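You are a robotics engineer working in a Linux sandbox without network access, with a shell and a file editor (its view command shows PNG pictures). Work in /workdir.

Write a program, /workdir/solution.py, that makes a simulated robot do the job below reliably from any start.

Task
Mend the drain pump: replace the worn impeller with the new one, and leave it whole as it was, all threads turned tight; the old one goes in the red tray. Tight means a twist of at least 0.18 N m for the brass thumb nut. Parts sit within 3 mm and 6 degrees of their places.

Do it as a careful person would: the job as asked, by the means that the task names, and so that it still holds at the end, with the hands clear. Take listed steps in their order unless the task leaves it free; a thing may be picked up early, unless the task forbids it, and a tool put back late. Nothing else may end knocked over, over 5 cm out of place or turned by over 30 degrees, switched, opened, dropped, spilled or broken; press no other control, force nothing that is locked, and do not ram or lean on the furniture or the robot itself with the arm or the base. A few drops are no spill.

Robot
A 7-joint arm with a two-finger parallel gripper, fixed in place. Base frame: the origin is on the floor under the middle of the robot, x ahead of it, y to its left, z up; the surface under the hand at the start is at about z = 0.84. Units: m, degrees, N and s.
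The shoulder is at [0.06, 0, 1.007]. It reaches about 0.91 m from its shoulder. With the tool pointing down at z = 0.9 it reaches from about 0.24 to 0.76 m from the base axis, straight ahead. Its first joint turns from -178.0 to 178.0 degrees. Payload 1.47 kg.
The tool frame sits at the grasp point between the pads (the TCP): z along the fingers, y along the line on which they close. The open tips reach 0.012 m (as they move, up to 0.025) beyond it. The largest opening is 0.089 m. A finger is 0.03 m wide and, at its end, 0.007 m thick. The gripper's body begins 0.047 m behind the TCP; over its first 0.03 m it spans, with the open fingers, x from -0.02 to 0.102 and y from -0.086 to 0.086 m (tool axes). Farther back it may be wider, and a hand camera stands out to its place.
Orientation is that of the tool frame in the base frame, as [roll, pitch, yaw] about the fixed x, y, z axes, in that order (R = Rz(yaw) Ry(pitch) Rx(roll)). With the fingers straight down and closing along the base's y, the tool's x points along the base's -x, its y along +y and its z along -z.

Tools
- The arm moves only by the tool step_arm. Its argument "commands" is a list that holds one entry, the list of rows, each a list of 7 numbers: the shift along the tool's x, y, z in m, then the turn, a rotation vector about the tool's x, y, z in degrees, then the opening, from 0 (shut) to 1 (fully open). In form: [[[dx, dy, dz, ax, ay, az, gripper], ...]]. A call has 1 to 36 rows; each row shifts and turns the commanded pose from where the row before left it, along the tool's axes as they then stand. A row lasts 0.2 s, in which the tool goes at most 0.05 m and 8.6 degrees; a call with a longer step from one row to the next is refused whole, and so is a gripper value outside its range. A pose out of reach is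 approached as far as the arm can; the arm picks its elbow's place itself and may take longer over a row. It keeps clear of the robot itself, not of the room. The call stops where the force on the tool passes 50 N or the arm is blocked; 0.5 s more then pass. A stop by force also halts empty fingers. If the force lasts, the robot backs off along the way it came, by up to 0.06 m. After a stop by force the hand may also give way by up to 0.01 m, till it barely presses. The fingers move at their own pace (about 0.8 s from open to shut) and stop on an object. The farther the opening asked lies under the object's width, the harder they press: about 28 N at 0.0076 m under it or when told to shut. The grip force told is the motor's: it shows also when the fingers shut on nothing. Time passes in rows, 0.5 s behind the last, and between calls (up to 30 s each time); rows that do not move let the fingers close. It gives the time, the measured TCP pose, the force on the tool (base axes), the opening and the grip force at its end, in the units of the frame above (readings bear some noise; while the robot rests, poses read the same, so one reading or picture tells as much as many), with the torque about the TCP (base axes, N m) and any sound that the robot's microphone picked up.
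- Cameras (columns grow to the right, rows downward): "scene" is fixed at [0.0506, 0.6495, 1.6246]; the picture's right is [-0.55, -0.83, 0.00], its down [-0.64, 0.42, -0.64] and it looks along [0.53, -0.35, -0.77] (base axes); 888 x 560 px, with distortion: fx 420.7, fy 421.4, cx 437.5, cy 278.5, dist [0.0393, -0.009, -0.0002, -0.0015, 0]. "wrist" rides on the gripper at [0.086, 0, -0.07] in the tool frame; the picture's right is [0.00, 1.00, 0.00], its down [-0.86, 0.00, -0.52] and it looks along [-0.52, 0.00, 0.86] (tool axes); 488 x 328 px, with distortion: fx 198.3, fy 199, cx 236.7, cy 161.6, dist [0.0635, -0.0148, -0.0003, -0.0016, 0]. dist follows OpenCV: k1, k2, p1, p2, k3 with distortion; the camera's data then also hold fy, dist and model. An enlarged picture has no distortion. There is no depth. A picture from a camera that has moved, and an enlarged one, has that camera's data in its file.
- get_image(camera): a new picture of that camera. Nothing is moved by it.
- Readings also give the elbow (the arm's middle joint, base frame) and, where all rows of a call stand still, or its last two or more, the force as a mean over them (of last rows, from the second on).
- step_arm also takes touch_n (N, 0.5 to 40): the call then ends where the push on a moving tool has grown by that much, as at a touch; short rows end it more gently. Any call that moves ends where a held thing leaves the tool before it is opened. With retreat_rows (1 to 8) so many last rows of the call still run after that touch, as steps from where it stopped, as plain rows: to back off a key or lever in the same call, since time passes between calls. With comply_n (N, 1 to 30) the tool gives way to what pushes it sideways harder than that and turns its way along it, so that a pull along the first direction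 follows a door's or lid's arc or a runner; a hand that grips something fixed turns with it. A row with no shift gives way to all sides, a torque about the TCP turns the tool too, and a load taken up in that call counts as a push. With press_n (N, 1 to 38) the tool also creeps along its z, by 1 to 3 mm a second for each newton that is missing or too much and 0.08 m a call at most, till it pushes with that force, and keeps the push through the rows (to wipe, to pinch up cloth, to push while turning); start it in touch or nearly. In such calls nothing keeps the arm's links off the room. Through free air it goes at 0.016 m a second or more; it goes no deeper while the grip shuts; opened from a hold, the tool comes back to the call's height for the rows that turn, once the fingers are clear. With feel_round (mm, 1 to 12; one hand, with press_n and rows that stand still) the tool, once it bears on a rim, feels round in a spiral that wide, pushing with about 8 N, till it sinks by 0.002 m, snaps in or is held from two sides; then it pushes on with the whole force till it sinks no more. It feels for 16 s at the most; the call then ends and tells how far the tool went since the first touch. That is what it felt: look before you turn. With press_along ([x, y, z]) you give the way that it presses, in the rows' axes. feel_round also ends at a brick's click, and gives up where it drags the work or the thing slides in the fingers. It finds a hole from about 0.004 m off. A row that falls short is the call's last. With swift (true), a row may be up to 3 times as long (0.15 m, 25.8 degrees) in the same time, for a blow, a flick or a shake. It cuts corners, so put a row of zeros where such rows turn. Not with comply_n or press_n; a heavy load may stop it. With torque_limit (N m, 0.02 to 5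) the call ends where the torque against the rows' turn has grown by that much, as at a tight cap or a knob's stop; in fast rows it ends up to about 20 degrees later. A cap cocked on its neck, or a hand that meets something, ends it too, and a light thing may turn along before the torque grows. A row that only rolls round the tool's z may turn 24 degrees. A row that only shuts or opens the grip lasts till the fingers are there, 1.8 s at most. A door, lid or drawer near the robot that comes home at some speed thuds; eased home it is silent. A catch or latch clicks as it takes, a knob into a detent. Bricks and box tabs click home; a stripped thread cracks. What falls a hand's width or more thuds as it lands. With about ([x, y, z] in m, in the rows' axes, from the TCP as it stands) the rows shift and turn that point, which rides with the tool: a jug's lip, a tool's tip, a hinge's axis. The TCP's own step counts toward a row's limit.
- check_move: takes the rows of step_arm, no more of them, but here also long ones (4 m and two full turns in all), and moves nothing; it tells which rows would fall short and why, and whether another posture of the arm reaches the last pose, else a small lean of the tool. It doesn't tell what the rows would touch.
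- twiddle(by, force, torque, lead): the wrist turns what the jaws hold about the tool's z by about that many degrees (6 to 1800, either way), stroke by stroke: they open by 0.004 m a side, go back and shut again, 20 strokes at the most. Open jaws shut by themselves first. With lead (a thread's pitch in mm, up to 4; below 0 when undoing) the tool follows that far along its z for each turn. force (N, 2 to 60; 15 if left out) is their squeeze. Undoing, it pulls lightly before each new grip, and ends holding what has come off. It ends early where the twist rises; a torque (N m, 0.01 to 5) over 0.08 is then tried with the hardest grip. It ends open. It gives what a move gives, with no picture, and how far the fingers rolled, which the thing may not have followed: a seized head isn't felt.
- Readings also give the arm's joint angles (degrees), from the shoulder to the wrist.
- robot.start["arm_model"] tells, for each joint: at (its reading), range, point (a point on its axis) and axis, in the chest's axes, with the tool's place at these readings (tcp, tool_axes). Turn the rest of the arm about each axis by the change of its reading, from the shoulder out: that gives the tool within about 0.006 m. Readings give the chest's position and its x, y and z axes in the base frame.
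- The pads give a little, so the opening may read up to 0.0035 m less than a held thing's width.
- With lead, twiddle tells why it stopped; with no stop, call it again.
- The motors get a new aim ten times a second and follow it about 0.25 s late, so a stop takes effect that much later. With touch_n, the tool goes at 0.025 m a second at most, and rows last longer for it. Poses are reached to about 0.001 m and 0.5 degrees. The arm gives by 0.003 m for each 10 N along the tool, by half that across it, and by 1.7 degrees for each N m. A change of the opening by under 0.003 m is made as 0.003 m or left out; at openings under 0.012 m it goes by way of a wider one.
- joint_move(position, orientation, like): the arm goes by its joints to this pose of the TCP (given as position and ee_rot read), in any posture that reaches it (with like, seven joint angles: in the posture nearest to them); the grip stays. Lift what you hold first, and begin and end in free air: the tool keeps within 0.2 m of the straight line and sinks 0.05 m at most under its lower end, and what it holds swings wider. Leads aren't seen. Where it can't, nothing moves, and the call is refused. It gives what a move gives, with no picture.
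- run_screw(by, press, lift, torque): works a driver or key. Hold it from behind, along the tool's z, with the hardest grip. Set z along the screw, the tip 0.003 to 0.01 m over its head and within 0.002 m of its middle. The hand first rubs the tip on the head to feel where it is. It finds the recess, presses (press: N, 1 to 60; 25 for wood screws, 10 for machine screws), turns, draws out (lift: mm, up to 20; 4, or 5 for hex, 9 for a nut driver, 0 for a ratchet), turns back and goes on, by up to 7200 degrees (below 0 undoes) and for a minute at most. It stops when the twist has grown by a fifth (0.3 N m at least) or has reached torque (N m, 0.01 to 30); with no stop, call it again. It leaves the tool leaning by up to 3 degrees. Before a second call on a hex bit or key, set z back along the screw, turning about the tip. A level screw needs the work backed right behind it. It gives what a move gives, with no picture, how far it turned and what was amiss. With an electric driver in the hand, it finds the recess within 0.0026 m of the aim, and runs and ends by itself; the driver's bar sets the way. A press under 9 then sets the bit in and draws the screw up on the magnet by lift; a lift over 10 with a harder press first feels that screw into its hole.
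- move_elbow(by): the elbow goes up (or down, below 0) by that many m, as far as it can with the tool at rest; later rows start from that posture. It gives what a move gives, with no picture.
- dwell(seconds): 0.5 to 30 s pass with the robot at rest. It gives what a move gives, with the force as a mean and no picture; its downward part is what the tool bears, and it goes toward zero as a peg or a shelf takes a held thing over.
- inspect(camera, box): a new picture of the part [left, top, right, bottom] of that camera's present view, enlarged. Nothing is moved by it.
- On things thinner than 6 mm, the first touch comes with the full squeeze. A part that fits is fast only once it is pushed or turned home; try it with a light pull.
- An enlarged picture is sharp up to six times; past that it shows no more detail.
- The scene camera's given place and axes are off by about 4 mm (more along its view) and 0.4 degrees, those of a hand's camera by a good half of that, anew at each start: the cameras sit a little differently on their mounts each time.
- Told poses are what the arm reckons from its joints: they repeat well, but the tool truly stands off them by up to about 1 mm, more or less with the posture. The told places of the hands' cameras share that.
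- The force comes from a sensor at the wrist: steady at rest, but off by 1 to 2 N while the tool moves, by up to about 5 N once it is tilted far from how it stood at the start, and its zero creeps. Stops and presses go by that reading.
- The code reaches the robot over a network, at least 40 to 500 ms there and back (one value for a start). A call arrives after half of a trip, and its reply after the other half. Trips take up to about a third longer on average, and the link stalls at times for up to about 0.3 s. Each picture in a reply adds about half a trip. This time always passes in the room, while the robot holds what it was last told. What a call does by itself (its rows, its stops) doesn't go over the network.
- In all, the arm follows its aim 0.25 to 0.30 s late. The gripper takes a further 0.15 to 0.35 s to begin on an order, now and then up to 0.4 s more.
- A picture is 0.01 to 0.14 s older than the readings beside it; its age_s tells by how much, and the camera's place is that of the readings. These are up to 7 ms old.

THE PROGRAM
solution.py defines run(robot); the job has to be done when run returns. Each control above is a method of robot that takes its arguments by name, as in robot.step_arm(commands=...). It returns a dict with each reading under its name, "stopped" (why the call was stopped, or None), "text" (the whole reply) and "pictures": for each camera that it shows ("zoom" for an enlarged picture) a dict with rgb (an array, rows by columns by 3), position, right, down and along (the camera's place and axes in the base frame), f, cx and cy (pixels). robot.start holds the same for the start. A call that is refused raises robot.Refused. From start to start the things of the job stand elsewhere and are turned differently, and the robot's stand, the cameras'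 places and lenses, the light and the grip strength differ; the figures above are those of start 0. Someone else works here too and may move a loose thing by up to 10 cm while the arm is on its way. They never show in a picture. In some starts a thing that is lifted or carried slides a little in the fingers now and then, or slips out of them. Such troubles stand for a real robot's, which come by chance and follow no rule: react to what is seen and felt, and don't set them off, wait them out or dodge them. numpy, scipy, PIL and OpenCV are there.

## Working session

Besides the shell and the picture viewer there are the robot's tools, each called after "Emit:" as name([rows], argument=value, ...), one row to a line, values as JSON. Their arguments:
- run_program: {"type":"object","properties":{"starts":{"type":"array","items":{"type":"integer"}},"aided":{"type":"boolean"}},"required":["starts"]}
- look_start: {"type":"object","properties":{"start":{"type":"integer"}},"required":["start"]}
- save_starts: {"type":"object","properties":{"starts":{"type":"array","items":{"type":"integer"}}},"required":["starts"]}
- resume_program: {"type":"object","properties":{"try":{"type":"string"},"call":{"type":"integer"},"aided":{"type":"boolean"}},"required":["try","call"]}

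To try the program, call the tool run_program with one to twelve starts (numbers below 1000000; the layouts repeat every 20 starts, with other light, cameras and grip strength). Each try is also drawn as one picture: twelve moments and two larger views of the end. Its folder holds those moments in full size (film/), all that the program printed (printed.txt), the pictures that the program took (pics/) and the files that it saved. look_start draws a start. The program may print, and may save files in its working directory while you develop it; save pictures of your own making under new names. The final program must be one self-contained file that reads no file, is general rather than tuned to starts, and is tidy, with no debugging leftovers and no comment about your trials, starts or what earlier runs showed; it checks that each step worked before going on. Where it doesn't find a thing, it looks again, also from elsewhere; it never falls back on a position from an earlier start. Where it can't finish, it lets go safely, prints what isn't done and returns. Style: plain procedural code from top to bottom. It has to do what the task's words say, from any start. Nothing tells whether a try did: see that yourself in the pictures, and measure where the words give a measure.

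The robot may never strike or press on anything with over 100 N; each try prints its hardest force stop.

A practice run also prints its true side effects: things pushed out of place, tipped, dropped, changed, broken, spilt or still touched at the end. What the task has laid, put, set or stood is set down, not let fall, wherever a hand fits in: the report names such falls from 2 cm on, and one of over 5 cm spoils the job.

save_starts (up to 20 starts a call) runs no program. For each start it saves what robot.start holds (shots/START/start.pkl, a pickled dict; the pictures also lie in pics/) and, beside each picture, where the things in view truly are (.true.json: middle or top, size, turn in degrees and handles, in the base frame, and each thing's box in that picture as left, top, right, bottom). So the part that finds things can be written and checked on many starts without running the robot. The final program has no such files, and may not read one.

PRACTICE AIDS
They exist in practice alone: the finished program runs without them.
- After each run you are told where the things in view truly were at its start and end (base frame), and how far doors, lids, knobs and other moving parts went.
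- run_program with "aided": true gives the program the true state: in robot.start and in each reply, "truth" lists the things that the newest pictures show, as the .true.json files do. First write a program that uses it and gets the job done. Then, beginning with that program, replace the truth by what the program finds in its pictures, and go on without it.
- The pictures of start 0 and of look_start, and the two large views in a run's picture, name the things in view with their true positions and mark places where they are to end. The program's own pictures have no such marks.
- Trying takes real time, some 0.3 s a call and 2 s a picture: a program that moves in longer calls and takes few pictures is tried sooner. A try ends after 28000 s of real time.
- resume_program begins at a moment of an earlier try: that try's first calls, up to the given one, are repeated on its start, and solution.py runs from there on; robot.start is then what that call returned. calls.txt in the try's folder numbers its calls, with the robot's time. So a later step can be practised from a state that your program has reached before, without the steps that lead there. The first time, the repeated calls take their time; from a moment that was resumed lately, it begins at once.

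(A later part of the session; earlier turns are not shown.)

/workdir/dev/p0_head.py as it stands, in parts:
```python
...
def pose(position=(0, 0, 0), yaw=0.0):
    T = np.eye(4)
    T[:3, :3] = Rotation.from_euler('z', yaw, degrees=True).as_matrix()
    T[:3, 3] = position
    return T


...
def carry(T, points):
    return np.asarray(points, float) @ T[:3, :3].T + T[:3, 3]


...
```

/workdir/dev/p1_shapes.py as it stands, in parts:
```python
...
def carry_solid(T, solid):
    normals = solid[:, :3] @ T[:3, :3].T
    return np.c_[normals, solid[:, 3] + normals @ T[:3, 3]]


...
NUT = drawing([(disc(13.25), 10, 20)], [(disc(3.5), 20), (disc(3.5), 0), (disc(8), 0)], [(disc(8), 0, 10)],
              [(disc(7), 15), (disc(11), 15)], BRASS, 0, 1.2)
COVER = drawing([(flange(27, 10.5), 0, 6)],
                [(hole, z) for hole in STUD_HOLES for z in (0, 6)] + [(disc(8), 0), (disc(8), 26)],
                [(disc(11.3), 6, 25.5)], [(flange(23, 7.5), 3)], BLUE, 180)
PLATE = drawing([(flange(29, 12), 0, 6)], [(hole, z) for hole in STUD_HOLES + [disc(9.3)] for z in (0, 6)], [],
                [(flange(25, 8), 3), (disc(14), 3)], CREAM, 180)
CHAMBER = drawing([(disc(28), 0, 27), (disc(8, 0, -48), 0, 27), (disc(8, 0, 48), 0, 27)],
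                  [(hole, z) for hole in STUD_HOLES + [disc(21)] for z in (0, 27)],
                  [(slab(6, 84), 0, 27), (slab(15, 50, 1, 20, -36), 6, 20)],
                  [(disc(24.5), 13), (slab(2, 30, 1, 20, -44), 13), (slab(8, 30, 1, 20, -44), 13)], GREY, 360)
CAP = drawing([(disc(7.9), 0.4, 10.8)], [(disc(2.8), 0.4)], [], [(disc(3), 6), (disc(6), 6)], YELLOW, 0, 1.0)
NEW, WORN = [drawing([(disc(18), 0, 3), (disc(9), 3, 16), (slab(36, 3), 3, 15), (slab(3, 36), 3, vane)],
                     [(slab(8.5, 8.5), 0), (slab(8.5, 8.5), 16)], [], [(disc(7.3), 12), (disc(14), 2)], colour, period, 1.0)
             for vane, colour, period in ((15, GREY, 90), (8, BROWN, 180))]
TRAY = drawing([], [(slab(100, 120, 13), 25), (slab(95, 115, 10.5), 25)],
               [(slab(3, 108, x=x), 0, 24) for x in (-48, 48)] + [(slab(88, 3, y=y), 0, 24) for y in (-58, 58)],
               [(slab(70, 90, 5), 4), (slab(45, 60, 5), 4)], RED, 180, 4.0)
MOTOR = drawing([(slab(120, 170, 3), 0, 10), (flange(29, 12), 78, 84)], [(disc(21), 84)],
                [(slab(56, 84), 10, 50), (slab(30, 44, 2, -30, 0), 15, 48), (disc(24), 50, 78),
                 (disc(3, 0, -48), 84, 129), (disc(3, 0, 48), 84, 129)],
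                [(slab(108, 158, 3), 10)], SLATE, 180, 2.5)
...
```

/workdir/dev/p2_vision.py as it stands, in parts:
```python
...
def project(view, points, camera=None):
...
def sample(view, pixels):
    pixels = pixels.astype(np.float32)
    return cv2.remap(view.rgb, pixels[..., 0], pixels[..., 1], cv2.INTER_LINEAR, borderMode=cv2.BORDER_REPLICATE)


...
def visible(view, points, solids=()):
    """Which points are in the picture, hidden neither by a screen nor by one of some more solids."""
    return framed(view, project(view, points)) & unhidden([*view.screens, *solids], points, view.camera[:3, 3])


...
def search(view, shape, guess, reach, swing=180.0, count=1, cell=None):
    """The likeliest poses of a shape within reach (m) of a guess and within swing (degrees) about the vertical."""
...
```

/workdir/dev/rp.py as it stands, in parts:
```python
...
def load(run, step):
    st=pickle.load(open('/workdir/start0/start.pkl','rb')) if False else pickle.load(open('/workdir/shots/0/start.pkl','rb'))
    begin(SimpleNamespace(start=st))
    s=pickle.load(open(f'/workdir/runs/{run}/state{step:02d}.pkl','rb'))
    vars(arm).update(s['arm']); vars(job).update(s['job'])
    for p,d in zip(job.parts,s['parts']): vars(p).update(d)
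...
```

```bash
cd /workdir/dev && cat > tz.py <<'E'
import re,sys,glob
for run in sorted(glob.glob(f'/workdir/runs/{sys.argv[1]}_*')):
    step=0; out={}
    for l in open(run+'/log.txt'):
        w=l.split()
        if len(w)>3 and w[2]=='STEP': step=int(w[3])
        m=re.search(r'Tz (-?[\d.]+)',l)
        if m and step in (15,16): out.setdefault(step,[]).append(float(m.group(1)))
    print(run.split('/')[-1], {k:(min(v),max(v)) for k,v in out.items()})
E
python tz.py 021; grep -n -E "passes|50 N|force on the tool passed|blocked" ../runs/021_start112/log.txt | cut -c1-300
```

```text
021_start112 {15: (0.03, 0.32), 16: (0.02, 0.32)}
021_start113 {15: (-0.09, 0.31), 16: (-0.02, 0.33)}
021_start114 {15: (0.0, 0.3), 16: (-0.1, 0.3)}
021_start115 {}
021_start116 {15: (0.0, 0.3), 16: (-0.05, 0.34)}
021_start117 {15: (-0.1, 0.27), 16: (-0.03, 0.27)}
021_start118 {15: (-0.01, 0.28), 16: (-0.01, 0.3)}
021_start119 {15: (0.02, 0.34), 16: (0.01, 0.34)}
021_start121 {15: (0.0, 0.29), 16: (0.0, 0.32)}
021_start124 {15: (-0.02, 0.28), 16: (-0.02, 0.32)}
021_start125 {15: (-0.06, 0.28), 16: (-0.01, 0.29)}
021_start126 {15: (-0.05, 0.28), 16: (-0.01, 0.38)}
536: 423  836.6    . step 2  p [631.3, 120.5, 962.1] q7 27.4 F [-2.8, 0.1, 3.7] Tz 0.0 w 0.0128 STOP ['stops so far: 1, the hardest at 50 N', 'stopped in row 2: the force on the tool passed its limit at 50 N (the readings are from after the stop); the commanded pose is now the measured one']
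537: 424  837.7    . step 1  p [630.7, 120.2, 985.9] q7 28.2 F [0.2, 0.1, -0.3] Tz 0.02 w 0.0124  ['stops so far: 1, the hardest at 50 N']
538: 425  839.3    . step 1  p [630.9, 119.8, 986.2] q7 28.2 F [0.2, 0.1, -0.4] Tz 0.02 w 0.0456  ['mean force: [0.19, 0.08, -0.39]', 'stops so far: 1, the hardest at 50 N']
539: 426  841.5    . step 1 {'touch_n': 6} p [630.9, 120.3, 1021.3] q7 29.8 F [0.2, 0.2, -0.3] Tz 0.02 w 0.0456  ['stops so far: 1, the hardest at 50 N']
544: 428  844.0    . step 6  p [489.0, 120.0, 1018.6] q7 66.1 F [0.3, -0.1, -0.5] Tz 0.01 w 0.0456  ['stops so far: 1, the hardest at 50 N']
548: 430  846.0    . step 1  p [489.5, 120.1, 1018.5] q7 66.0 F [0.2, 0.0, -0.3] Tz 0.02 w 0.0296  ['mean force: [0.24, 0.07, -0.35]', 'stops so far: 1, the hardest at 50 N']
549: 431  847.2    . step 2  p [489.1, 119.1, 1017.9] q7 52.7 F [0.1, 0.1, -0.3] Tz 0.02 w 0.0296  ['stops so far: 1, the hardest at 50 N']
550: 432  851.7    . step 3 {'touch_n': 5} p [489.1, 119.3, 927.2] q7 49.4 F [0.4, 0.1, -0.1] Tz 0.02 w 0.0296  ['stops so far: 1, the hardest at 50 N']
554: 434  854.1    . step 1 {'touch_n': 5} p [489.8, 120.2, 897.0] q7 48.7 F [0.3, 0.2, -0.3] Tz 0.02 w 0.0296  ['stops so far: 1, the hardest at 50 N']
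558: 436  856.5    . step 1 {'touch_n': 5} p [488.6, 119.8, 867.0] q7 47.3 F [0.1, 0.2, -0.2] Tz 0.02 w 0.0296  ['stops so far: 1, the hardest at 50 N']
563: 438  857.9    . step 1  p [489.0, 121.0, 867.1] q7 47.4 F [0.1, -0.1, -0.2] Tz 0.01 w 0.0296  ['stops so far: 1, the hardest at 50 N']
564: 439  858.9    . step 1  p [489.3, 120.9, 866.0] q7 47.5 F [0.0, -0.2, -0.2] Tz 0.02 w 0.0296  ['stops so far: 1, the hardest at 50 N']
565: 440  860.0    . step 1  p [489.2, 120.6, 865.9] q7 47.4 F [0.1, 0.1, -0.3] Tz 0.01 w 0.0296  ['stops so far: 1, the hardest at 50 N']
566: 441  861.6    . step 1  p [489.3, 121.1, 867.1] q7 47.5 F [0.1, 0.0, -0.1] Tz 0.01 w 0.0156  ['mean force: [0.01, 0.01, -0.23]', 'stops so far: 1, the hardest at 50 N']
568: 443  864.4    . step 8 {'touch_n': 10} p [489.2, 120.5, 896.4] q7 48.7 F [0.2, 0.0, -0.4] Tz 0.01 w 0.0156  ['stops so far: 1, the hardest at 50 N']
569: 444  866.2    . step 5  p [489.1, 119.9, 1019.4] q7 52.5 F [0.1, 0.1, -0.3] Tz 0.02 w 0.0156  ['stops so far: 1, the hardest at 50 N']
570: 445  868.6    . step 8  p [629.5, 119.7, 1018.9] q7 72.8 F [0.2, 0.0, -0.3] Tz 0.02 w 0.0156  ['stops so far: 1, the hardest at 50 N']
574: 447  871.6    . step 2 {'touch_n': 4} p [629.8, 119.7, 979.3] q7 70.8 F [0.2, 0.0, -0.1] Tz 0.02 w 0.0156  ['stops so far: 1, the hardest at 50 N']
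582: 450  873.7    . step 2  p [630.1, 119.8, 973.9] q7 70.5 F [0.2, 0.1, -0.1] Tz 0.02 w 0.0156  ['stops so far: 1, the hardest at 50 N']
583: 451  874.7    . step 1  p [630.1, 119.7, 974.2] q7 70.5 F [0.1, 0.2, -0.1] Tz 0.02 w 0.0156  ['stops so far: 1, the hardest at 50 N']
584: 452  875.7    . step 1  p [629.2, 120.5, 973.1] q7 70.8 F [0.2, 0.1, -0.3] Tz 0.02 w 0.0156  ['stops so far: 1, the hardest at 50 N']
585: 453  876.7    . step 1  p [630.8, 120.4, 974.3] q7 70.7 F [0.2, 0.1, -0.5] Tz 0.02 w 0.0156  ['stops so far: 1, the hardest at 50 N']
586: 454  877.8    . step 1  p [630.1, 119.4, 974.3] q7 70.5 F [0.3, 0.2, -0.4] Tz 0.01 w 0.0156  ['stops so far: 1, the hardest at 50 N']
587: 455  878.8    . step 1  p [630.2, 119.7, 973.2] q7 70.8 F [0.2, 0.1, -0.3] Tz 0.02 w 0.0156  ['stops so far: 1, the hardest at 50 N']
588: 456  879.8    . step 1  p [630.2, 121.0, 974.6] q7 70.7 F [0.2, 0.2, -0.5] Tz 0.01 w 0.0156  ['stops so far: 1, the hardest at 50 N']
589: 457  881.8    . step 6 {'touch_n': 4} p [629.9, 121.0, 966.5] q7 70.4 F [0.0, 0.0, -0.4] Tz 0.02 w 0.0156  ['stops so far: 1, the hardest at 50 N']
590: 458  883.4    . step 4 {'touch_n': 16} p [630.3, 121.1, 965.9] q7 70.3 F [-1.8, 0.9, 7.8] Tz 0.02 w 0.0156  ['stops so far: 1, the hardest at 50 N']
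591: 459  885.4    . step 1  p [630.2, 121.1, 965.9] q7 70.5 F [0.2, 0.1, -0.4] Tz 0.02 w 0.0296  ['mean force: [0.19, 0.13, -0.15]', 'stops so far: 1, the hardest at 50 N']
592: 460  887.6    . step 1 {'touch_n': 6} p [629.5, 121.0, 995.4] q7 71.6 F [0.2, 0.2, -0.5] Tz 0.01 w 0.0296  ['stops so far: 1, the hardest at 50 N']
593: 461  889.2    . step 1  p [629.9, 120.8, 995.3] q7 71.6 F [0.2, 0.1, -0.3] Tz 0.02 w 0.0  ['mean force: [0.22, 0.11, -0.36]', 'stops so far: 1, the hardest at 50 N']
594: 462  890.4    . step 2  p [630.5, 120.2, 999.7] q7 71.7 F [0.2, 0.0, -0.4] Tz 0.01 w 0.0  ['stops so far: 1, the hardest at 50 N']
595: 463  894.2    . step 16 {'touch_n': 3} p [630.4, 119.7, 975.3] q7 70.7 F [0.2, -0.1, 0.1] Tz 0.02 w 0.0 STOP ['stops so far: 1, the hardest at 50 N', "stopped in row 15: the force on the tool changed by as much as was asked; the commanded pose now lies on the row's line, as far along as the too
596: 464  895.8    . step 4  p [630.9, 119.8, 974.9] q7 70.8 F [-2.1, 0.4, 8.9] Tz 0.02 w 0.0  ['stops so far: 1, the hardest at 50 N']
597: 465  897.4    . step 4  p [631.1, 120.0, 974.4] q7 70.6 F [-3.1, 2.2, 16.8] Tz 0.01 w 0.0  ['stops so far: 1, the hardest at 50 N']
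598: 466  899.1    . step 4  p [631.1, 120.0, 973.4] q7 70.4 F [-5.5, 3.0, 24.5] Tz 0.01 w 0.0  ['heard: snap', 'stops so far: 1, the hardest at 50 N']
599: 467  900.7    . step 4  p [631.1, 120.0, 973.4] q7 70.3 F [-8.0, 3.7, 32.0] Tz 0.02 w 0.0  ['stops so far: 1, the hardest at 50 N']
600: 468  901.9    . step 2  p [631.1, 120.0, 973.3] q7 70.3 F [-9.1, 3.9, 35.2] Tz 0.01 w 0.0  ['stops so far: 1, the hardest at 50 N']
601: 469  902.9    . step 1  p [631.1, 119.9, 973.3] q7 70.3 F [-10.2, 4.0, 38.2] Tz 0.02 w 0.0  ['stops so far: 1, the hardest at 50 N']
602: 470  904.1    . step 2  p [630.7, 120.0, 999.5] q7 71.9 F [0.1, 0.2, -0.2] Tz 0.01 w 0.0  ['stops so far: 1, the hardest at 50 N']
603: 471  905.5    . step 1  p [630.8, 119.7, 999.6] q7 71.9 F [0.1, 0.0, -0.3] Tz 0.01 w 0.0299  ['mean force: [0.14, 0.01, -0.37]', 'stops so far: 1, the hardest at 50 N']
604: 472  907.7    . step 1 {'touch_n': 6} p [631.0, 120.1, 1034.5] q7 73.6 F [0.0, -0.1, -0.4] Tz 0.01 w 0.0299  ['stops so far: 1, the hardest at 50 N']
609: 474  910.5    . step 8  p [402.2, 322.9, 1020.1] q7 92.3 F [0.1, -0.1, -0.1] Tz 0.01 w 0.0299  ['stops so far: 1, the hardest at 50 N']
613: 476  912.8    . step 1  p [402.7, 322.9, 1020.1] q7 92.3 F [0.1, -0.2, -0.2] Tz 0.01 w 0.07  ['mean force: [0.08, -0.2, -0.18]', 'stops so far: 1, the hardest at 50 N']
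614: 477  913.8    . step 1  p [402.8, 321.5, 1020.1] q7 92.1 F [0.0, 0.0, -0.3] Tz 0.02 w 0.07  ['stops so far: 1, the hardest at 50 N']
615: 478  918.2    . step 3 {'touch_n': 5} p [403.7, 322.4, 929.3] q7 89.9 F [-0.1, -0.1, -0.1] Tz 0.02 w 0.07  ['stops so far: 1, the hardest at 50 N']
619: 480  920.6    . step 1 {'touch_n': 5} p [403.7, 322.5, 899.2] q7 89.3 F [-0.1, -0.2, -0.1] Tz 0.02 w 0.07  ['stops so far: 1, the hardest at 50 N']
623: 482  923.1    . step 1 {'touch_n': 5} p [403.3, 322.8, 869.3] q7 88.4 F [0.1, -0.1, 0.0] Tz 0.01 w 0.07  ['stops so far: 1, the hardest at 50 N']
628: 484  924.6    . step 1  p [403.4, 322.9, 869.6] q7 88.4 F [0.2, -0.2, -0.1] Tz 0.01 w 0.07  ['stops so far: 1, the hardest at 50 N']
629: 485  925.6    . step 1  p [404.0, 323.8, 869.6] q7 88.5 F [0.1, -0.2, -0.2] Tz 0.01 w 0.07  ['stops so far: 1, the hardest at 50 N']
630: 486  926.6    . step 1  p [403.4, 324.4, 870.1] q7 88.6 F [0.2, 0.0, -0.3] Tz 0.01 w 0.07  ['stops so far: 1, the hardest at 50 N']
631: 487  927.7    . step 1  p [403.6, 323.9, 869.7] q7 88.5 F [0.2, 0.0, -0.5] Tz 0.01 w 0.07  ['stops so far: 1, the hardest at 50 N']
632: 488  929.9    . step 1  p [403.4, 324.1, 869.8] q7 88.8 F [-0.1, 0.1, -0.4] Tz 0.01 w 0.0559  ['mean force: [0.06, 0.04, -0.4]', 'stops so far: 1, the hardest at 50 N']
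634: 490  932.6    . step 8 {'touch_n': 10} p [403.2, 324.2, 899.3] q7 89.7 F [0.0, 0.0, -0.9] Tz 0.01 w 0.0559  ['stops so far: 1, the hardest at 50 N']
635: 491  934.5    . step 5  p [403.3, 324.4, 1004.8] q7 92.7 F [0.0, 0.0, -0.4] Tz 0.01 w 0.0 STOP ['stops so far: 1, the hardest at 50 N', 'stopped in row 5: the held thing left the tool; the commanded pose is now the measured one']
637: 492  935.9    . step 3  p [403.5, 323.4, 1060.0] q7 94.8 F [0.3, -0.2, -0.4] Tz 0.01 w 0.0  ['stops so far: 1, the hardest at 50 N']
638: 493  937.9    . step 1  p [403.4, 323.7, 1059.8] q7 94.8 F [0.2, 0.0, -0.5] Tz 0.01 w 0.0887  ['mean force: [0.19, -0.09, -0.44]', 'stops so far: 1, the hardest at 50 N']
639: 494  942.1    . step 17  p [403.7, 324.3, 1120.2] q7 -19.9 F [-0.1, 0.1, -0.3] Tz 0.01 w 0.0887  ['stops so far: 1, the hardest at 50 N']
641: 496  958.4    . step 3  p [467.1, 403.3, 1059.4] q7 -17.1 F [0.1, -0.2, -0.3] Tz 0.01 w 0.0887  ['stops so far: 1, the hardest at 50 N']
642: 498  962.0    . step 12  p [333.8, 408.2, 1059.1] q7 -85.6 F [0.3, -0.1, -0.2] Tz 0.02 w 0.0887  ['stops so far: 1, the hardest at 50 N']
643: 500  969.6    . step 32  p [341.9, 275.4, 1059.8] q7 170.1 F [-0.2, -0.1, -0.2] Tz 0.02 w 0.0887  ['stops so far: 1, the hardest at 50 N']
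645: 502 1001.7    . step 4  p [398.6, 345.9, 1019.0] q7 134.2 F [0.2, -0.1, -0.2] Tz 0.02 w 0.0887  ['stops so far: 1, the hardest at 50 N']
649: 504 1003.8    . step 1  p [398.3, 345.7, 1019.1] q7 134.3 F [0.2, -0.1, -0.2] Tz 0.02 w 0.07  ['mean force: [0.21, -0.09, -0.22]', 'stops so far: 1, the hardest at 50 N']
650: 505 1004.8    . step 1  p [397.6, 344.8, 1019.0] q7 132.5 F [-0.1, 0.0, -0.3] Tz 0.02 w 0.07  ['stops so far: 1, the hardest at 50 N']
651: 506 1009.2    . step 3 {'touch_n': 5} p [397.3, 344.1, 929.3] q7 129.1 F [-0.1, 0.2, -0.1] Tz 0.02 w 0.07  ['stops so far: 1, the hardest at 50 N']
655: 508 1011.6    . step 1 {'touch_n': 5} p [397.7, 345.1, 898.7] q7 126.7 F [0.1, -0.2, -0.4] Tz 0.02 w 0.07  ['stops so far: 1, the hardest at 50 N']
659: 510 1014.1    . step 1 {'touch_n': 5} p [397.8, 345.5, 868.7] q7 123.8 F [-0.1, 0.1, -0.1] Tz 0.02 w 0.07  ['stops so far: 1, the hardest at 50 N']
664: 512 1015.6    . step 1  p [397.9, 345.7, 869.0] q7 123.8 F [-0.1, 0.1, -0.1] Tz 0.02 w 0.07  ['stops so far: 1, the hardest at 50 N']
665: 513 1016.6    . step 1  p [398.4, 346.6, 870.4] q7 124.3 F [-0.1, -0.1, -0.2] Tz 0.02 w 0.07  ['stops so far: 1, the hardest at 50 N']
666: 514 1017.6    . step 1  p [398.0, 345.6, 869.2] q7 124.3 F [-0.1, 0.2, -0.6] Tz 0.02 w 0.07  ['stops so far: 1, the hardest at 50 N']
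667: 515 1018.7    . step 1  p [398.0, 345.7, 869.3] q7 123.8 F [0.1, 0.2, -0.6] Tz 0.02 w 0.07  ['stops so far: 1, the hardest at 50 N']
668: 516 1020.6    . step 1  p [398.1, 345.9, 870.3] q7 123.9 F [0.4, 0.5, 1.6] Tz 0.03 w 0.0559  ['mean force: [-0.08, 0.05, 0.54]', 'stops so far: 1, the hardest at 50 N']
670: 518 1023.4    . step 8 {'touch_n': 10} p [397.9, 346.0, 899.6] q7 126.8 F [0.0, 0.1, -0.9] Tz 0.01 w 0.0559  ['stops so far: 1, the hardest at 50 N']
671: 519 1025.3    . step 5  p [397.5, 345.4, 1018.8] q7 132.4 F [-0.1, 0.0, -0.8] Tz 0.02 w 0.0559  ['stops so far: 1, the hardest at 50 N']
672: 520 1029.5    . step 17  p [631.1, 121.8, 1018.7] q7 87.2 F [-0.1, 0.1, -1.1] Tz 0.01 w 0.0559  ['stops so far: 1, the hardest at 50 N']
676: 522 1031.3    . step 1 {'touch_n': 4} p [629.4, 118.4, 1007.9] q7 86.7 F [0.0, 0.0, -0.6] Tz 0.02 w 0.0559  ['stops so far: 1, the hardest at 50 N']
683: 525 1033.5    . step 2  p [629.5, 118.7, 1001.9] q7 86.5 F [0.0, 0.3, -0.4] Tz 0.02 w 0.0559  ['stops so far: 1, the hardest at 50 N']
684: 526 1034.5    . step 1  p [630.4, 119.2, 1002.1] q7 86.2 F [0.0, 0.1, -0.7] Tz 0.02 w 0.0559  ['stops so far: 1, the hardest at 50 N']
685: 527 1035.5    . step 1  p [630.3, 119.2, 1002.1] q7 86.2 F [-0.1, 0.0, -0.7] Tz 0.02 w 0.0559  ['stops so far: 1, the hardest at 50 N']
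686: 528 1036.5    . step 1  p [629.5, 119.8, 1002.8] q7 87.0 F [-0.3, 0.1, -0.8] Tz 0.02 w 0.0559  ['stops so far: 1, the hardest at 50 N']
687: 529 1037.5    . step 1  p [629.6, 119.5, 1002.1] q7 86.1 F [0.0, 0.1, -0.5] Tz 0.02 w 0.0559  ['stops so far: 1, the hardest at 50 N']
688: 530 1038.5    . step 1  p [629.6, 119.4, 1001.8] q7 86.1 F [-0.1, 0.1, -0.6] Tz 0.02 w 0.0559  ['stops so far: 1, the hardest at 50 N']
689: 531 1039.5    . step 1  p [629.6, 119.5, 1001.7] q7 86.6 F [-0.1, 0.1, -0.7] Tz 0.02 w 0.0559  ['stops so far: 1, the hardest at 50 N']
690: 532 1044.9    . step 35 {'touch_n': 4} p [630.0, 119.5, 970.2] q7 86.1 F [-0.1, 1.5, -1.3] Tz -0.01 w 0.0559 STOP ['stops so far: 1, the hardest at 50 N', "stopped in row 23: the force on the tool changed by as much as was asked; the commanded pose now lies on the row's line, as far along as th
691: 533 1048.5    . step 14 {'touch_n': 4} p [630.5, 119.8, 954.5] q7 85.4 F [-0.5, 1.1, 0.0] Tz 0.04 w 0.0559 STOP ['stops so far: 1, the hardest at 50 N', "stopped in row 14: the force on the tool changed by as much as was asked; the commanded pose now lies on the row's line, as far along as the 
692: 534 1049.9    . step 3 {'touch_n': 4} p [630.1, 119.7, 954.4] q7 85.4 F [-0.1, 0.8, 0.1] Tz 0.03 w 0.0559 STOP ['stops so far: 1, the hardest at 50 N', "stopped in row 3: the force on the tool changed by as much as was asked; the commanded pose now lies on the row's line, as far along as the to
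693: 535 1051.3    . step 1  p [630.1, 119.4, 954.4] q7 85.3 F [-0.1, 0.0, -0.3] Tz 0.02 w 0.07  ['mean force: [-0.38, 0.48, -0.13]', 'stops so far: 1, the hardest at 50 N']
694: 536 1053.5    . step 1 {'touch_n': 6} p [630.2, 118.7, 988.9] q7 85.9 F [-0.3, 0.0, -0.3] Tz 0.02 w 0.07  ['stops so far: 1, the hardest at 50 N']
699: 538 1055.2    . step 2  p [629.8, 118.3, 1019.9] q7 86.4 F [-0.2, 0.1, -0.2] Tz 0.02 w 0.07  ['stops so far: 1, the hardest at 50 N']
700: 539 1057.2    . step 6  p [405.6, 177.3, 1019.0] q7 132.4 F [-0.2, -0.1, -0.3] Tz 0.02 w 0.07  ['stops so far: 1, the hardest at 50 N']
704: 541 1058.8    . step 1  p [406.5, 177.6, 1020.3] q7 132.2 F [-0.3, 0.0, -0.2] Tz 0.02 w 0.07  ['stops so far: 1, the hardest at 50 N']
705: 542 1063.5    . step 3 {'touch_n': 5} p [406.1, 177.6, 922.2] q7 130.8 F [-0.3, 0.0, -0.3] Tz 0.02 w 0.07  ['stops so far: 1, the hardest at 50 N']
709: 544 1065.9    . step 1 {'touch_n': 5} p [406.1, 178.1, 891.7] q7 129.4 F [-0.3, -0.1, -0.5] Tz 0.02 w 0.07  ['stops so far: 1, the hardest at 50 N']
< truncated lines 105-244 >
...e tool changed by as much as was asked; the commanded pose now lies on the row's line, as far along as 
962: 725 1386.9    . step 1  p [629.3, 72.2, 1001.5] q7 -142.7 F [2.1, 0.2, -0.7] Tz 0.02 w 0.0269  ['stops so far: 1, the hardest at 50 N']
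963: 726 1391.1    . step 13 {'torque_limit': 0.1} p [629.5, 71.9, 1000.9] q7 137.6 F [2.7, -1.1, 1.5] Tz 0.05 w 0.0269  ['stops so far: 1, the hardest at 50 N']
964: 727 1392.6    . step 3  p [629.5, 71.9, 1000.9] q7 137.6 F [3.6, -1.7, -1.7] Tz 0.05 w 0.0269  ['mean force: [3.56, -1.65, -1.58]', 'stops so far: 1, the hardest at 50 N']
965: 728 1394.0    . step 3  p [629.5, 71.9, 1000.9] q7 137.6 F [4.3, -2.1, -4.7] Tz 0.05 w 0.0269  ['mean force: [4.37, -2.04, -4.6]', 'stops so far: 1, the hardest at 50 N']
966: 729 1395.8    . step 1  p [629.5, 71.9, 1000.9] q7 137.8 F [0.0, -0.1, 0.0] Tz 0.03 w 0.0367  ['mean force: [0.2, -0.24, 0.15]', 'stops so far: 1, the hardest at 50 N']
967: 730 1399.2    . step 13  p [628.2, 72.4, 1003.7] q7 -138.4 F [-0.2, -0.5, -0.3] Tz 0.03 w 0.0367  ['stops so far: 1, the hardest at 50 N']
968: 731 1400.2    . step 1  p [629.9, 72.7, 1001.6] q7 -138.2 F [0.0, -0.3, -0.1] Tz 0.03 w 0.0367  ['stops so far: 1, the hardest at 50 N']
969: 732 1401.9    . step 1  p [629.5, 72.5, 1001.8] q7 -138.2 F [-1.4, -1.2, 0.0] Tz 0.03 w 0.0269  ['mean force: [-0.72, -0.67, 0.08]', 'stops so far: 1, the hardest at 50 N']
970: 733 1406.3    . step 14 {'torque_limit': 0.1} p [629.5, 72.3, 1000.8] q7 156.9 F [-1.9, -2.5, 1.6] Tz 0.05 w 0.0269  ['stops so far: 1, the hardest at 50 N']
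971: 734 1407.7    . step 1  p [629.8, 73.2, 1000.3] q7 156.9 F [-0.3, -0.2, -0.2] Tz 0.03 w 0.0372  ['mean force: [-0.73, -0.98, 0.44]', 'stops so far: 1, the hardest at 50 N']
972: 735 1411.4    . step 14  p [629.5, 72.6, 1000.0] q7 -137.2 F [-0.1, -0.2, -0.1] Tz 0.04 w 0.0372  ['stops so far: 1, the hardest at 50 N']
973: 736 1412.5    . step 1  p [629.9, 73.1, 1000.1] q7 -137.1 F [0.1, -0.1, 0.1] Tz 0.03 w 0.0372  ['stops so far: 1, the hardest at 50 N']
974: 737 1413.9    . step 1  p [629.3, 72.4, 1000.0] q7 -137.1 F [-2.2, -1.4, 0.2] Tz 0.03 w 0.026  ['mean force: [-1.16, -0.68, 0.32]', 'stops so far: 1, the hardest at 50 N']
975: 738 1418.8    . step 14 {'torque_limit': 0.1} p [629.1, 72.2, 999.1] q7 157.7 F [-2.5, -3.4, 0.1] Tz 0.05 w 0.026  ['stops so far: 1, the hardest at 50 N']
976: 739 1420.2    . step 1  p [630.0, 73.0, 999.2] q7 157.5 F [-0.3, -0.1, 0.1] Tz 0.04 w 0.0376  ['mean force: [-0.81, -1.02, -0.06]', 'stops so far: 1, the hardest at 50 N']
977: 740 1423.8    . step 14  p [629.5, 73.9, 998.4] q7 -136.7 F [-0.1, 0.3, 0.0] Tz 0.03 w 0.0376  ['stops so far: 1, the hardest at 50 N']
978: 741 1424.8    . step 1  p [629.8, 71.9, 1000.1] q7 -136.7 F [-0.2, -0.2, 0.1] Tz 0.03 w 0.0376  ['stops so far: 1, the hardest at 50 N']
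979: 742 1425.8    . step 1  p [629.8, 72.0, 1000.1] q7 -136.7 F [-0.1, -0.3, 0.0] Tz 0.03 w 0.0376  ['stops so far: 1, the hardest at 50 N']
980: 743 1426.9    . step 1  p [628.8, 72.9, 999.9] q7 -137.1 F [0.0, 0.0, -0.1] Tz 0.03 w 0.0376  ['stops so far: 1, the hardest at 50 N']
981: 744 1428.5    . step 1  p [628.8, 73.0, 999.9] q7 -137.0 F [0.5, 0.1, 0.1] Tz 0.03 w 0.0269  ['mean force: [0.27, 0.05, -0.01]', 'stops so far: 1, the hardest at 50 N']
982: 745 1432.9    . step 14 {'torque_limit': 0.1} p [628.5, 72.1, 999.2] q7 158.0 F [-2.0, -3.1, -0.1] Tz 0.05 w 0.0269  ['stops so far: 1, the hardest at 50 N']
983: 746 1434.3    . step 1  p [629.3, 73.2, 999.3] q7 157.7 F [-0.1, -0.1, -0.2] Tz 0.03 w 0.0372  ['mean force: [-0.83, -1.05, -0.38]', 'stops so far: 1, the hardest at 50 N']
984: 747 1437.9    . step 14  p [629.2, 73.1, 999.2] q7 -136.7 F [0.1, -0.2, -0.1] Tz 0.03 w 0.0372  ['stops so far: 1, the hardest at 50 N']
985: 748 1438.9    . step 1  p [629.0, 73.0, 998.6] q7 -136.7 F [0.0, -0.2, 0.1] Tz 0.03 w 0.0372  ['stops so far: 1, the hardest at 50 N']
986: 749 1440.3    . step 1  p [628.8, 72.8, 998.6] q7 -136.6 F [-0.9, -0.8, 0.2] Tz 0.03 w 0.026  ['mean force: [-0.53, -0.41, 0.19]', 'stops so far: 1, the hardest at 50 N']
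987: 750 1444.8    . step 14 {'torque_limit': 0.1} p [628.6, 72.2, 997.6] q7 158.4 F [-2.4, -1.9, -0.1] Tz 0.01 w 0.026  ['stops so far: 1, the hardest at 50 N']
988: 751 1446.2    . step 1  p [629.1, 73.0, 997.8] q7 158.1 F [-0.3, 0.0, -0.2] Tz 0.04 w 0.0376  ['mean force: [-1.1, -0.98, -0.56]', 'stops so far: 1, the hardest at 50 N']
989: 752 1449.8    . step 14  p [629.2, 73.5, 997.5] q7 -136.7 F [-0.2, -0.1, -0.2] Tz 0.03 w 0.0376  ['stops so far: 1, the hardest at 50 N']
990: 753 1450.9    . step 1  p [629.4, 73.3, 997.7] q7 -136.6 F [-0.3, -0.1, -0.1] Tz 0.04 w 0.0376  ['stops so far: 1, the hardest at 50 N']
991: 754 1452.3    . step 1  p [628.9, 72.7, 997.8] q7 -136.6 F [-2.6, -1.4, 0.2] Tz 0.02 w 0.0269  ['mean force: [-1.62, -0.75, 0.13]', 'stops so far: 1, the hardest at 50 N']
992: 755 1457.1    . step 14 {'torque_limit': 0.1} p [628.8, 72.2, 997.0] q7 157.9 F [-0.6, -3.7, 0.6] Tz 0.06 w 0.0269  ['stops so far: 1, the hardest at 50 N']
993: 756 1458.4    . step 1  p [629.6, 73.6, 996.7] q7 157.9 F [0.1, -0.1, -0.1] Tz 0.03 w 0.0372  ['mean force: [-0.2, -1.16, 0.2]', 'stops so far: 1, the hardest at 50 N']
994: 757 1462.0    . step 14  p [628.7, 73.5, 996.8] q7 -136.5 F [-0.2, -0.1, -0.1] Tz 0.03 w 0.0372  ['stops so far: 1, the hardest at 50 N']
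995: 758 1463.0    . step 1  p [628.7, 73.1, 996.8] q7 -136.3 F [-0.3, 0.0, -0.1] Tz 0.04 w 0.0372  ['stops so far: 1, the hardest at 50 N']
996: 759 1464.0    . step 1  p [629.8, 73.2, 996.5] q7 -136.4 F [-0.1, 0.0, -0.1] Tz 0.03 w 0.0367  ['stops so far: 1, the hardest at 50 N']
997: 760 1465.5    . step 1  p [629.4, 72.1, 996.7] q7 -136.4 F [-2.5, -1.2, 0.6] Tz 0.02 w 0.0264  ['mean force: [-1.72, -0.71, 0.4]', 'stops so far: 1, the hardest at 50 N']
998: 761 1468.5    . step 14 {'torque_limit': 0.1} p [629.8, 71.8, 996.2] q7 16.4 F [-0.3, -1.0, -0.2] Tz -0.05 w 0.0264 STOP ['stops so far: 1, the hardest at 50 N', 'stopped in row 8: the torque grew by the amount asked; the commanded pose is now the measured one']
999: 762 1469.9    . step 1  p [629.8, 71.8, 996.3] q7 16.3 F [-0.1, 0.1, -0.2] Tz 0.03 w 0.0376  ['mean force: [-0.2, -0.27, -0.27]', 'stops so far: 1, the hardest at 50 N']
1000: 763 1472.1    . step 1 {'touch_n': 6} p [629.6, 71.8, 1031.1] q7 17.3 F [-0.3, -0.2, -0.4] Tz 0.03 w 0.0376  ['stops so far: 1, the hardest at 50 N']
1005: 765 1475.0    . step 8  p [628.9, 120.7, 1020.0] q7 76.9 F [-0.4, -0.1, 0.0] Tz 0.03 w 0.0376  ['stops so far: 1, the hardest at 50 N']
1012: 768 1477.3    . step 2  p [628.7, 167.5, 1020.2] q7 67.8 F [0.0, -0.2, 0.0] Tz 0.03 w 0.0376  ['stops so far: 1, the hardest at 50 N']
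1013: 769 1478.3    . step 1 {'touch_n': 5} p [629.1, 167.4, 1026.8] q7 68.1 F [-0.1, -0.1, -0.2] Tz 0.03 w 0.0376  ['stops so far: 1, the hardest at 50 N']
1017: 771 1480.7    . step 1 {'touch_n': 5} p [628.8, 168.3, 995.9] q7 66.8 F [-0.2, -0.3, 0.0] Tz 0.03 w 0.0376  ['stops so far: 1, the hardest at 50 N']
1022: 773 1482.2    . step 1  p [629.7, 167.3, 996.9] q7 66.8 F [-0.3, -0.2, -0.1] Tz 0.03 w 0.0376  ['stops so far: 1, the hardest at 50 N']
1023: 774 1483.2    . step 1  p [629.0, 168.3, 995.8] q7 66.8 F [-0.2, -0.2, 0.0] Tz 0.03 w 0.0376  ['stops so far: 1, the hardest at 50 N']
1024: 775 1484.2    . step 1  p [629.9, 166.7, 997.2] q7 66.8 F [-0.4, -0.1, -0.1] Tz 0.04 w 0.0376  ['stops so far: 1, the hardest at 50 N']
1025: 776 1485.2    . step 1  p [630.2, 168.6, 996.1] q7 66.9 F [-0.2, -0.3, -0.1] Tz 0.03 w 0.0376  ['stops so far: 1, the hardest at 50 N']
1026: 777 1486.2    . step 1  p [629.7, 168.6, 996.4] q7 66.9 F [-0.1, -0.4, -0.2] Tz 0.03 w 0.0376  ['stops so far: 1, the hardest at 50 N']
1027: 778 1487.2    . step 1  p [629.0, 168.0, 996.3] q7 66.8 F [-0.1, -0.3, -0.1] Tz 0.03 w 0.0376  ['stops so far: 1, the hardest at 50 N']
1028: 779 1488.3    . step 1  p [630.0, 167.3, 997.4] q7 66.6 F [0.0, -0.6, -0.1] Tz 0.03 w 0.0376  ['stops so far: 1, the hardest at 50 N']
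1029: 780 1489.8    . step 3  p [630.2, 167.5, 997.6] q7 4.6 F [-0.4, -0.1, -0.3] Tz 0.03 w 0.0376  ['stops so far: 1, the hardest at 50 N']
1030: 781 1490.9    . step 1  p [628.6, 167.8, 996.6] q7 4.7 F [-0.1, -0.2, -0.1] Tz 0.03 w 0.0376  ['stops so far: 1, the hardest at 50 N']
1031: 782 1491.9    . step 1  p [629.2, 167.4, 996.6] q7 4.8 F [-0.1, -0.1, -0.2] Tz 0.03 w 0.0376  ['stops so far: 1, the hardest at 50 N']
1032: 783 1493.5    . step 1  p [629.4, 167.9, 996.7] q7 4.9 F [0.4, 1.1, -0.1] Tz 0.04 w 0.0269  ['mean force: [-0.02, 0.53, -0.16]', 'stops so far: 1, the hardest at 50 N']
1033: 784 1494.5    . step 1  p [629.4, 167.9, 996.7] q7 7.6 F [0.7, 0.2, -0.2] Tz 0.2 w 0.0269  ['stops so far: 1, the hardest at 50 N']
1034: 785 1495.5    . step 1  p [629.4, 167.9, 996.7] q7 10.2 F [0.4, 0.2, -0.2] Tz 0.23 w 0.0269  ['stops so far: 1, the hardest at 50 N']
1035: 786 1496.5    . step 1  p [629.4, 167.9, 996.7] q7 12.9 F [-0.8, -0.1, -0.2] Tz 0.15 w 0.0269  ['stops so far: 1, the hardest at 50 N']
1036: 787 1497.5    . step 1  p [629.4, 167.9, 996.7] q7 15.7 F [-0.3, -0.5, 0.1] Tz 0.24 w 0.0269  ['stops so far: 1, the hardest at 50 N']
1037: 788 1498.5    . step 1  p [629.3, 167.9, 996.7] q7 18.4 F [-0.4, -0.2, 0.1] Tz 0.17 w 0.0269  ['stops so far: 1, the hardest at 50 N']
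1038: 789 1499.7    . step 1  p [629.3, 167.9, 996.7] q7 21.2 F [0.0, 0.0, -0.1] Tz 0.16 w 0.0264  ['stops so far: 1, the hardest at 50 N']
1039: 790 1500.7    . step 1  p [629.3, 168.0, 996.7] q7 24.1 F [-0.1, -0.4, -0.1] Tz 0.17 w 0.0264  ['stops so far: 1, the hardest at 50 N']
1040: 791 1501.7    . step 1  p [629.3, 168.0, 996.7] q7 26.6 F [-2.2, -0.6, 0.5] Tz 0.26 w 0.026  ['stops so far: 1, the hardest at 50 N']
1041: 792 1502.7    . step 1  p [629.3, 168.0, 996.7] q7 29.4 F [-0.5, 0.0, -0.1] Tz 0.24 w 0.026  ['stops so far: 1, the hardest at 50 N']
1042: 793 1503.7    . step 1  p [629.3, 168.0, 996.7] q7 32.1 F [-0.2, -0.5, 0.0] Tz 0.32 w 0.026  ['stops so far: 1, the hardest at 50 N']
1043: 794 1505.2    . step 1  p [629.3, 168.0, 996.6] q7 32.6 F [-0.2, -0.3, 0.0] Tz 0.04 w 0.0376  ['mean force: [-0.14, -0.34, -0.02]', 'stops so far: 1, the hardest at 50 N']
1044: 795 1507.4    . step 1 {'touch_n': 6} p [629.5, 167.1, 1031.8] q7 33.7 F [-0.2, -0.4, -0.1] Tz 0.03 w 0.0376  ['stops so far: 1, the hardest at 50 N']
1049: 797 1510.0    . step 7  p [629.6, 119.7, 1020.2] q7 76.8 F [-0.2, 0.1, -0.2] Tz 0.03 w 0.0376  ['stops so far: 1, the hardest at 50 N']
1056: 800 1512.3    . step 2  p [629.6, 72.5, 1019.2] q7 57.5 F [0.0, -0.2, 0.2] Tz 0.03 w 0.0376  ['stops so far: 1, the hardest at 50 N']
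1057: 801 1513.4    . step 1 {'touch_n': 5} p [629.2, 71.7, 1026.4] q7 57.9 F [-0.1, -0.5, -0.1] Tz 0.04 w 0.0376  ['stops so far: 1, the hardest at 50 N']
1061: 803 1515.8    . step 1 {'touch_n': 5} p [629.1, 72.1, 996.2] q7 56.6 F [-0.3, -0.4, 0.0] Tz 0.03 w 0.0376  ['stops so far: 1, the hardest at 50 N']
1066: 805 1517.3    . step 1  p [629.1, 71.9, 996.6] q7 56.6 F [-0.2, -0.3, -0.1] Tz 0.04 w 0.0376  ['stops so far: 1, the hardest at 50 N']
1067: 806 1518.3    . step 1  p [629.1, 71.9, 996.6] q7 56.6 F [-0.2, -0.4, -0.2] Tz 0.04 w 0.0376  ['stops so far: 1, the hardest at 50 N']
1068: 807 1519.3    . step 1  p [630.0, 71.3, 996.5] q7 56.6 F [0.0, -0.3, 0.0] Tz 0.04 w 0.0376  ['stops so far: 1, the hardest at 50 N']
1069: 808 1520.3    . step 1  p [630.0, 71.2, 996.6] q7 56.6 F [-0.1, -0.3, -0.1] Tz 0.04 w 0.0376  ['stops so far: 1, the hardest at 50 N']
1070: 809 1521.4    . step 1  p [630.2, 72.5, 996.4] q7 56.7 F [-0.1, -0.4, -0.2] Tz 0.04 w 0.0376  ['stops so far: 1, the hardest at 50 N']
1071: 810 1522.4    . step 1  p [629.2, 71.8, 997.6] q7 56.7 F [0.0, -0.4, -0.1] Tz 0.03 w 0.0376  ['stops so far: 1, the hardest at 50 N']
1072: 811 1523.4    . step 1  p [629.0, 72.0, 996.3] q7 56.4 F [-0.1, -0.4, 0.0] Tz 0.04 w 0.0376  ['stops so far: 1, the hardest at 50 N']
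1073: 812 1524.9    . step 3  p [629.1, 71.5, 996.7] q7 4.7 F [0.0, -0.3, 0.0] Tz 0.03 w 0.0376  ['stops so far: 1, the hardest at 50 N']
1074: 813 1525.9    . step 1  p [629.4, 71.7, 996.4] q7 4.7 F [-0.1, -0.3, 0.0] Tz 0.04 w 0.0376  ['stops so far: 1, the hardest at 50 N']
1075: 814 1527.4    . step 1  p [629.3, 72.0, 996.5] q7 4.7 F [-0.7, 0.1, 0.2] Tz 0.02 w 0.0269  ['mean force: [0.02, -0.02, 0.0]', 'stops so far: 1, the hardest at 50 N']
1076: 815 1528.4    . step 1  p [629.3, 72.0, 996.4] q7 7.5 F [-1.3, -0.5, 0.4] Tz 0.08 w 0.0269  ['stops so far: 1, the hardest at 50 N']
1077: 816 1529.4    . step 1  p [629.3, 72.0, 996.4] q7 9.9 F [0.3, -0.2, -0.1] Tz 0.17 w 0.0269  ['stops so far: 1, the hardest at 50 N']
1078: 817 1530.5    . step 1  p [629.3, 72.0, 996.4] q7 12.6 F [0.8, -0.5, 0.1] Tz 0.21 w 0.0269  ['stops so far: 1, the hardest at 50 N']
1079: 818 1531.5    . step 1  p [629.3, 72.0, 996.4] q7 15.2 F [0.4, -0.3, 0.0] Tz 0.24 w 0.0269  ['stops so far: 1, the hardest at 50 N']
1080: 819 1532.5    . step 1  p [629.3, 72.0, 996.4] q7 18.1 F [0.0, -0.2, -0.3] Tz 0.25 w 0.0269  ['stops so far: 1, the hardest at 50 N']
1081: 820 1533.5    . step 1  p [629.3, 72.0, 996.4] q7 20.8 F [-0.3, -0.2, -0.2] Tz 0.22 w 0.0269  ['stops so far: 1, the hardest at 50 N']
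1082: 821 1534.5    . step 1  p [629.3, 72.0, 996.4] q7 24.2 F [0.2, -0.2, -0.1] Tz 0.16 w 0.0269  ['stops so far: 1, the hardest at 50 N']
1083: 822 1535.5    . step 1  p [629.2, 72.0, 996.4] q7 27.1 F [-0.2, -0.2, 0.0] Tz 0.1 w 0.0264  ['stops so far: 1, the hardest at 50 N']
1084: 823 1536.6    . step 1  p [629.3, 72.1, 996.7] q7 29.5 F [-0.2, -0.3, -0.2] Tz 0.2 w 0.0264  ['stops so far: 1, the hardest at 50 N']
1085: 824 1537.6    . step 1  p [629.2, 72.1, 996.7] q7 32.2 F [-0.4, -0.2, -0.1] Tz 0.24 w 0.026  ['stops so far: 1, the hardest at 50 N']
1086: 825 1538.6    . step 1  p [629.3, 72.1, 996.7] q7 34.9 F [-0.2, -0.7, 0.0] Tz 0.3 w 0.026  ['stops so far: 1, the hardest at 50 N']
1087: 826 1539.6    . step 1  p [629.2, 72.2, 996.7] q7 37.8 F [0.1, -0.5, 0.0] Tz 0.31 w 0.026  ['stops so far: 1, the hardest at 50 N']
1088: 827 1540.6    . step 1  p [629.2, 72.2, 996.6] q7 40.2 F [-0.2, -0.3, 0.0] Tz 0.32 w 0.026  ['stops so far: 1, the hardest at 50 N']
1089: 828 1542.0    . step 1  p [629.2, 72.2, 996.6] q7 40.7 F [-0.4, -0.3, -0.2] Tz 0.03 w 0.0376  ['mean force: [-0.51, -0.29, -0.12]', 'stops so far: 1, the hardest at 50 N']
1090: 829 1544.3    . step 1 {'touch_n': 6} p [629.2, 71.8, 1031.9] q7 41.9 F [-0.2, -0.3, -0.3] Tz 0.04 w 0.0376  ['stops so far: 1, the hardest at 50 N']
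1095: 831 1546.5    . step 1  p [629.3, 71.7, 1032.0] q7 41.9 F [-0.2, -0.3, -0.3] Tz 0.04 w 0.0887  ['mean force: [-0.23, -0.32, -0.32]', 'stops so far: 1, the hardest at 50 N']
1096: 832 1548.3    . step 5  p [630.4, 118.8, 1020.1] q7 77.4 F [0.2, -0.3, -0.2] Tz 0.04 w 0.0887  ['stops so far: 1, the hardest at 50 N']
1100: 834 1552.1    . step 12  p [616.5, 117.2, 1160.3] q7 -3.5 F [0.0, 0.3, -0.2] Tz 0.04 w 0.0887  ['stops so far: 1, the hardest at 50 N']
```

```bash
cd /workdir/dev && cat > t14.py <<'E'
exec(open('rp.py').read())
import re
SH=dict(motor=MOTOR,nut=NUT,cover=COVER,plate=PLATE,chamber=CHAMBER,cap=CAP,new=NEW,worn=WORN,scrap=TRAY)
out={}
for run in sorted(glob.glob('/workdir/runs/021_*')+glob.glob('/workdir/runs/015_*')):
    run=run.split('/')[-1]; rows={}
    vs={int(f[-8:-4]):k for k,f in enumerate(sorted(glob.glob(f'/workdir/runs/{run}/v*.pkl')))}
    pics=sorted(glob.glob(f'/workdir/runs/{run}/pics/*_zoom.png'), key=lambda x:int(x.split('/')[-1].split('_')[0]))
    done=set()
    for l in open(f'/workdir/runs/{run}/log.txt'):
        m=re.match(r'\s*(\d+)\s+[\d.]+\s+fit (\w+) L \(([-\d.]+) ([-\d.]+) ([-\d.]+) \| ([-\d.]+) .*q([\d.]+)',l)
        if not m or int(m[1]) not in vs or float(m[7])<0.7 or int(m[1]) in done or vs[int(m[1])]>=len(pics): continue
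        n=int(m[1]); done.add(n); T=pose(np.array(m.groups()[2:5],float)/1000,float(m[6])); sh=SH[m[2]]
        d=pickle.load(open(f'/workdir/runs/{run}/v{n:04d}.pkl','rb')); raw=cv2.imread(pics[vs[n]])[...,::-1]
        v=SimpleNamespace(rgb=cv2.GaussianBlur(raw.astype(np.float32),(0,0),0.8),dist=np.zeros(5),**d)
        sk=carry(T,sh.skin); sk=sk[visible(v,sk,[carry_solid(T,s) for s in sh.solids] if sh is MOTOR else [])]
        if len(sk)<5: continue
        c=np.log(sample(v,project(v,sk)[None])[0]+4)
        rows.setdefault(m[2],[]).append([n,*np.median(np.c_[c[:,0]-c[:,1],c[:,2]-c[:,1],np.exp(c[:,1])],0)])
    out[run]={k:np.array(v) for k,v in rows.items()}
pickle.dump(out,open('colours.pkl','wb'))
for run,r in out.items():
    if 'motor' not in r: continue
    print(run[4:].ljust(9),' '.join('%s %5.2f %5.2f'%(k[:3],*np.median(r[k],0)[1:3]) if k in r else ' '*15 for k in ('motor','chamber','plate','new','cover','nut','cap','worn')), '%.0f'%np.median(r['motor'][:,3]))
E
python t14.py
```

```text
start1    mot -0.14  0.12 cha -0.02 -0.02 pla  0.04 -0.13 new  0.03 -0.09 cov -0.55  0.49 nut  0.29 -0.84 cap  0.16 -1.30 wor  0.32 -0.35 125
start10   mot -0.14  0.14 cha -0.02  0.00 pla  0.03 -0.10 new  0.02 -0.08 cov -0.53  0.45 nut  0.24 -0.85 cap  0.18 -1.29 wor  0.30 -0.35 135
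start11   mot -0.12  0.13 cha -0.00 -0.01 pla  0.05 -0.11 new  0.03 -0.08 cov -0.51  0.45 nut  0.27 -0.86 cap  0.15 -1.30 wor  0.31 -0.36 147
start12   mot -0.17  0.17 cha -0.03  0.02 pla  0.03 -0.09 new  0.02 -0.05 cov -0.53  0.54 nut  0.29 -0.79 cap  0.14 -1.29 wor  0.28 -0.32 121
start2    mot -0.15  0.10 cha -0.04  0.00 pla  0.01 -0.08 new -0.00 -0.06 cov -0.59  0.39 nut  0.21 -0.79 cap  0.09 -1.16 wor  0.25 -0.32 172
start3    mot -0.08  0.05 cha  0.06 -0.10 pla  0.09 -0.17 new  0.09 -0.20 cov -0.43  0.39 nut  0.30 -0.92 cap  0.23 -1.36 wor  0.38 -0.47 116
start4    mot -0.11  0.13                                                                 nut  0.25 -0.79                                 160
start5    mot -0.12  0.10 cha -0.02 -0.02 pla  0.04 -0.12 new  0.02 -0.09 cov -0.56  0.40 nut  0.23 -0.82 cap  0.13 -1.30 wor  0.29 -0.38 152
start6    mot -0.16  0.15 cha -0.00 -0.00 pla  0.05 -0.10 new  0.03 -0.06 cov -0.45  0.46 nut  0.25 -0.79 cap  0.16 -1.27 wor  0.31 -0.35 125
start7    mot -0.09  0.09 cha  0.01 -0.01 pla  0.04 -0.08 new  0.03 -0.05 cov -0.49  0.39 nut  0.26 -0.87 cap  0.14 -1.20 wor  0.32 -0.36 159
start8    mot -0.12  0.14 cha -0.00  0.00 pla  0.04 -0.10 new  0.03 -0.06 cov -0.45  0.44 nut  0.26 -0.84 cap  0.16 -1.27 wor  0.32 -0.35 138
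start112  mot -0.05  0.08 cha  0.05 -0.04 pla  0.06 -0.11 new  0.06 -0.10 cov -0.45  0.36 nut  0.30 -0.90 cap  0.17 -1.27 wor  0.37 -0.41 148
start113  mot -0.05  0.08 cha  0.05 -0.05 pla  0.05 -0.11 new  0.06 -0.11 cov -0.46  0.37 nut  0.29 -0.89 cap  0.20 -1.25 wor  0.36 -0.41 150
start114  mot -0.18  0.18 cha -0.07  0.06 pla -0.00 -0.05 new -0.03  0.00 cov -0.51  0.44 nut  0.20 -0.76 cap  0.08 -1.10 wor  0.24 -0.26 153
start115  mot -0.31  0.23 cha -0.15  0.08 pla -0.06 -0.03                 cov -0.64  0.55 nut  0.13 -0.74                                 128
start116  mot -0.11  0.13 cha  0.00 -0.01 pla  0.06 -0.11 new  0.04 -0.08 cov -0.50  0.44 nut  0.27 -0.87 cap  0.15 -1.29 wor  0.32 -0.36 136
start117  mot -0.17  0.13 cha -0.03 -0.02 pla  0.04 -0.12 new  0.00 -0.10 cov -0.48  0.41 nut  0.24 -0.85 cap  0.12 -1.24 wor  0.28 -0.38 129
start118  mot -0.07  0.09 cha  0.05 -0.06 pla  0.08 -0.15 new  0.09 -0.14 cov -0.47  0.46 nut  0.36 -0.92 cap  0.21 -1.42 wor  0.38 -0.42 133
start119  mot -0.18  0.16 cha -0.07  0.03 pla -0.01 -0.07 new -0.03 -0.04 cov -0.58  0.48 nut  0.22 -0.84 cap  0.08 -1.26 wor  0.25 -0.33 140
start121  mot -0.16  0.14 cha -0.06  0.04 pla  0.00 -0.05 new -0.01 -0.02 cov -0.58  0.42 nut  0.20 -0.75 cap  0.09 -1.12 wor  0.24 -0.28 162
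start124  mot -0.16  0.16 cha -0.04  0.02 pla  0.03 -0.08 new  0.00 -0.04 cov -0.56  0.43 nut  0.23 -0.80 cap  0.11 -1.18 wor  0.26 -0.32 154
start125  mot -0.13  0.11 cha -0.01 -0.02 pla -0.02 -0.04 new -0.00 -0.06 cov -0.55  0.37 nut  0.23 -0.89 cap  0.09 -1.25 wor  0.29 -0.35 147
start126  mot -0.15  0.14 cha -0.02  0.00 pla  0.04 -0.11 new  0.02 -0.08 cov -0.52  0.49 nut  0.27 -0.85 cap  0.15 -1.31 wor  0.31 -0.36 119
```

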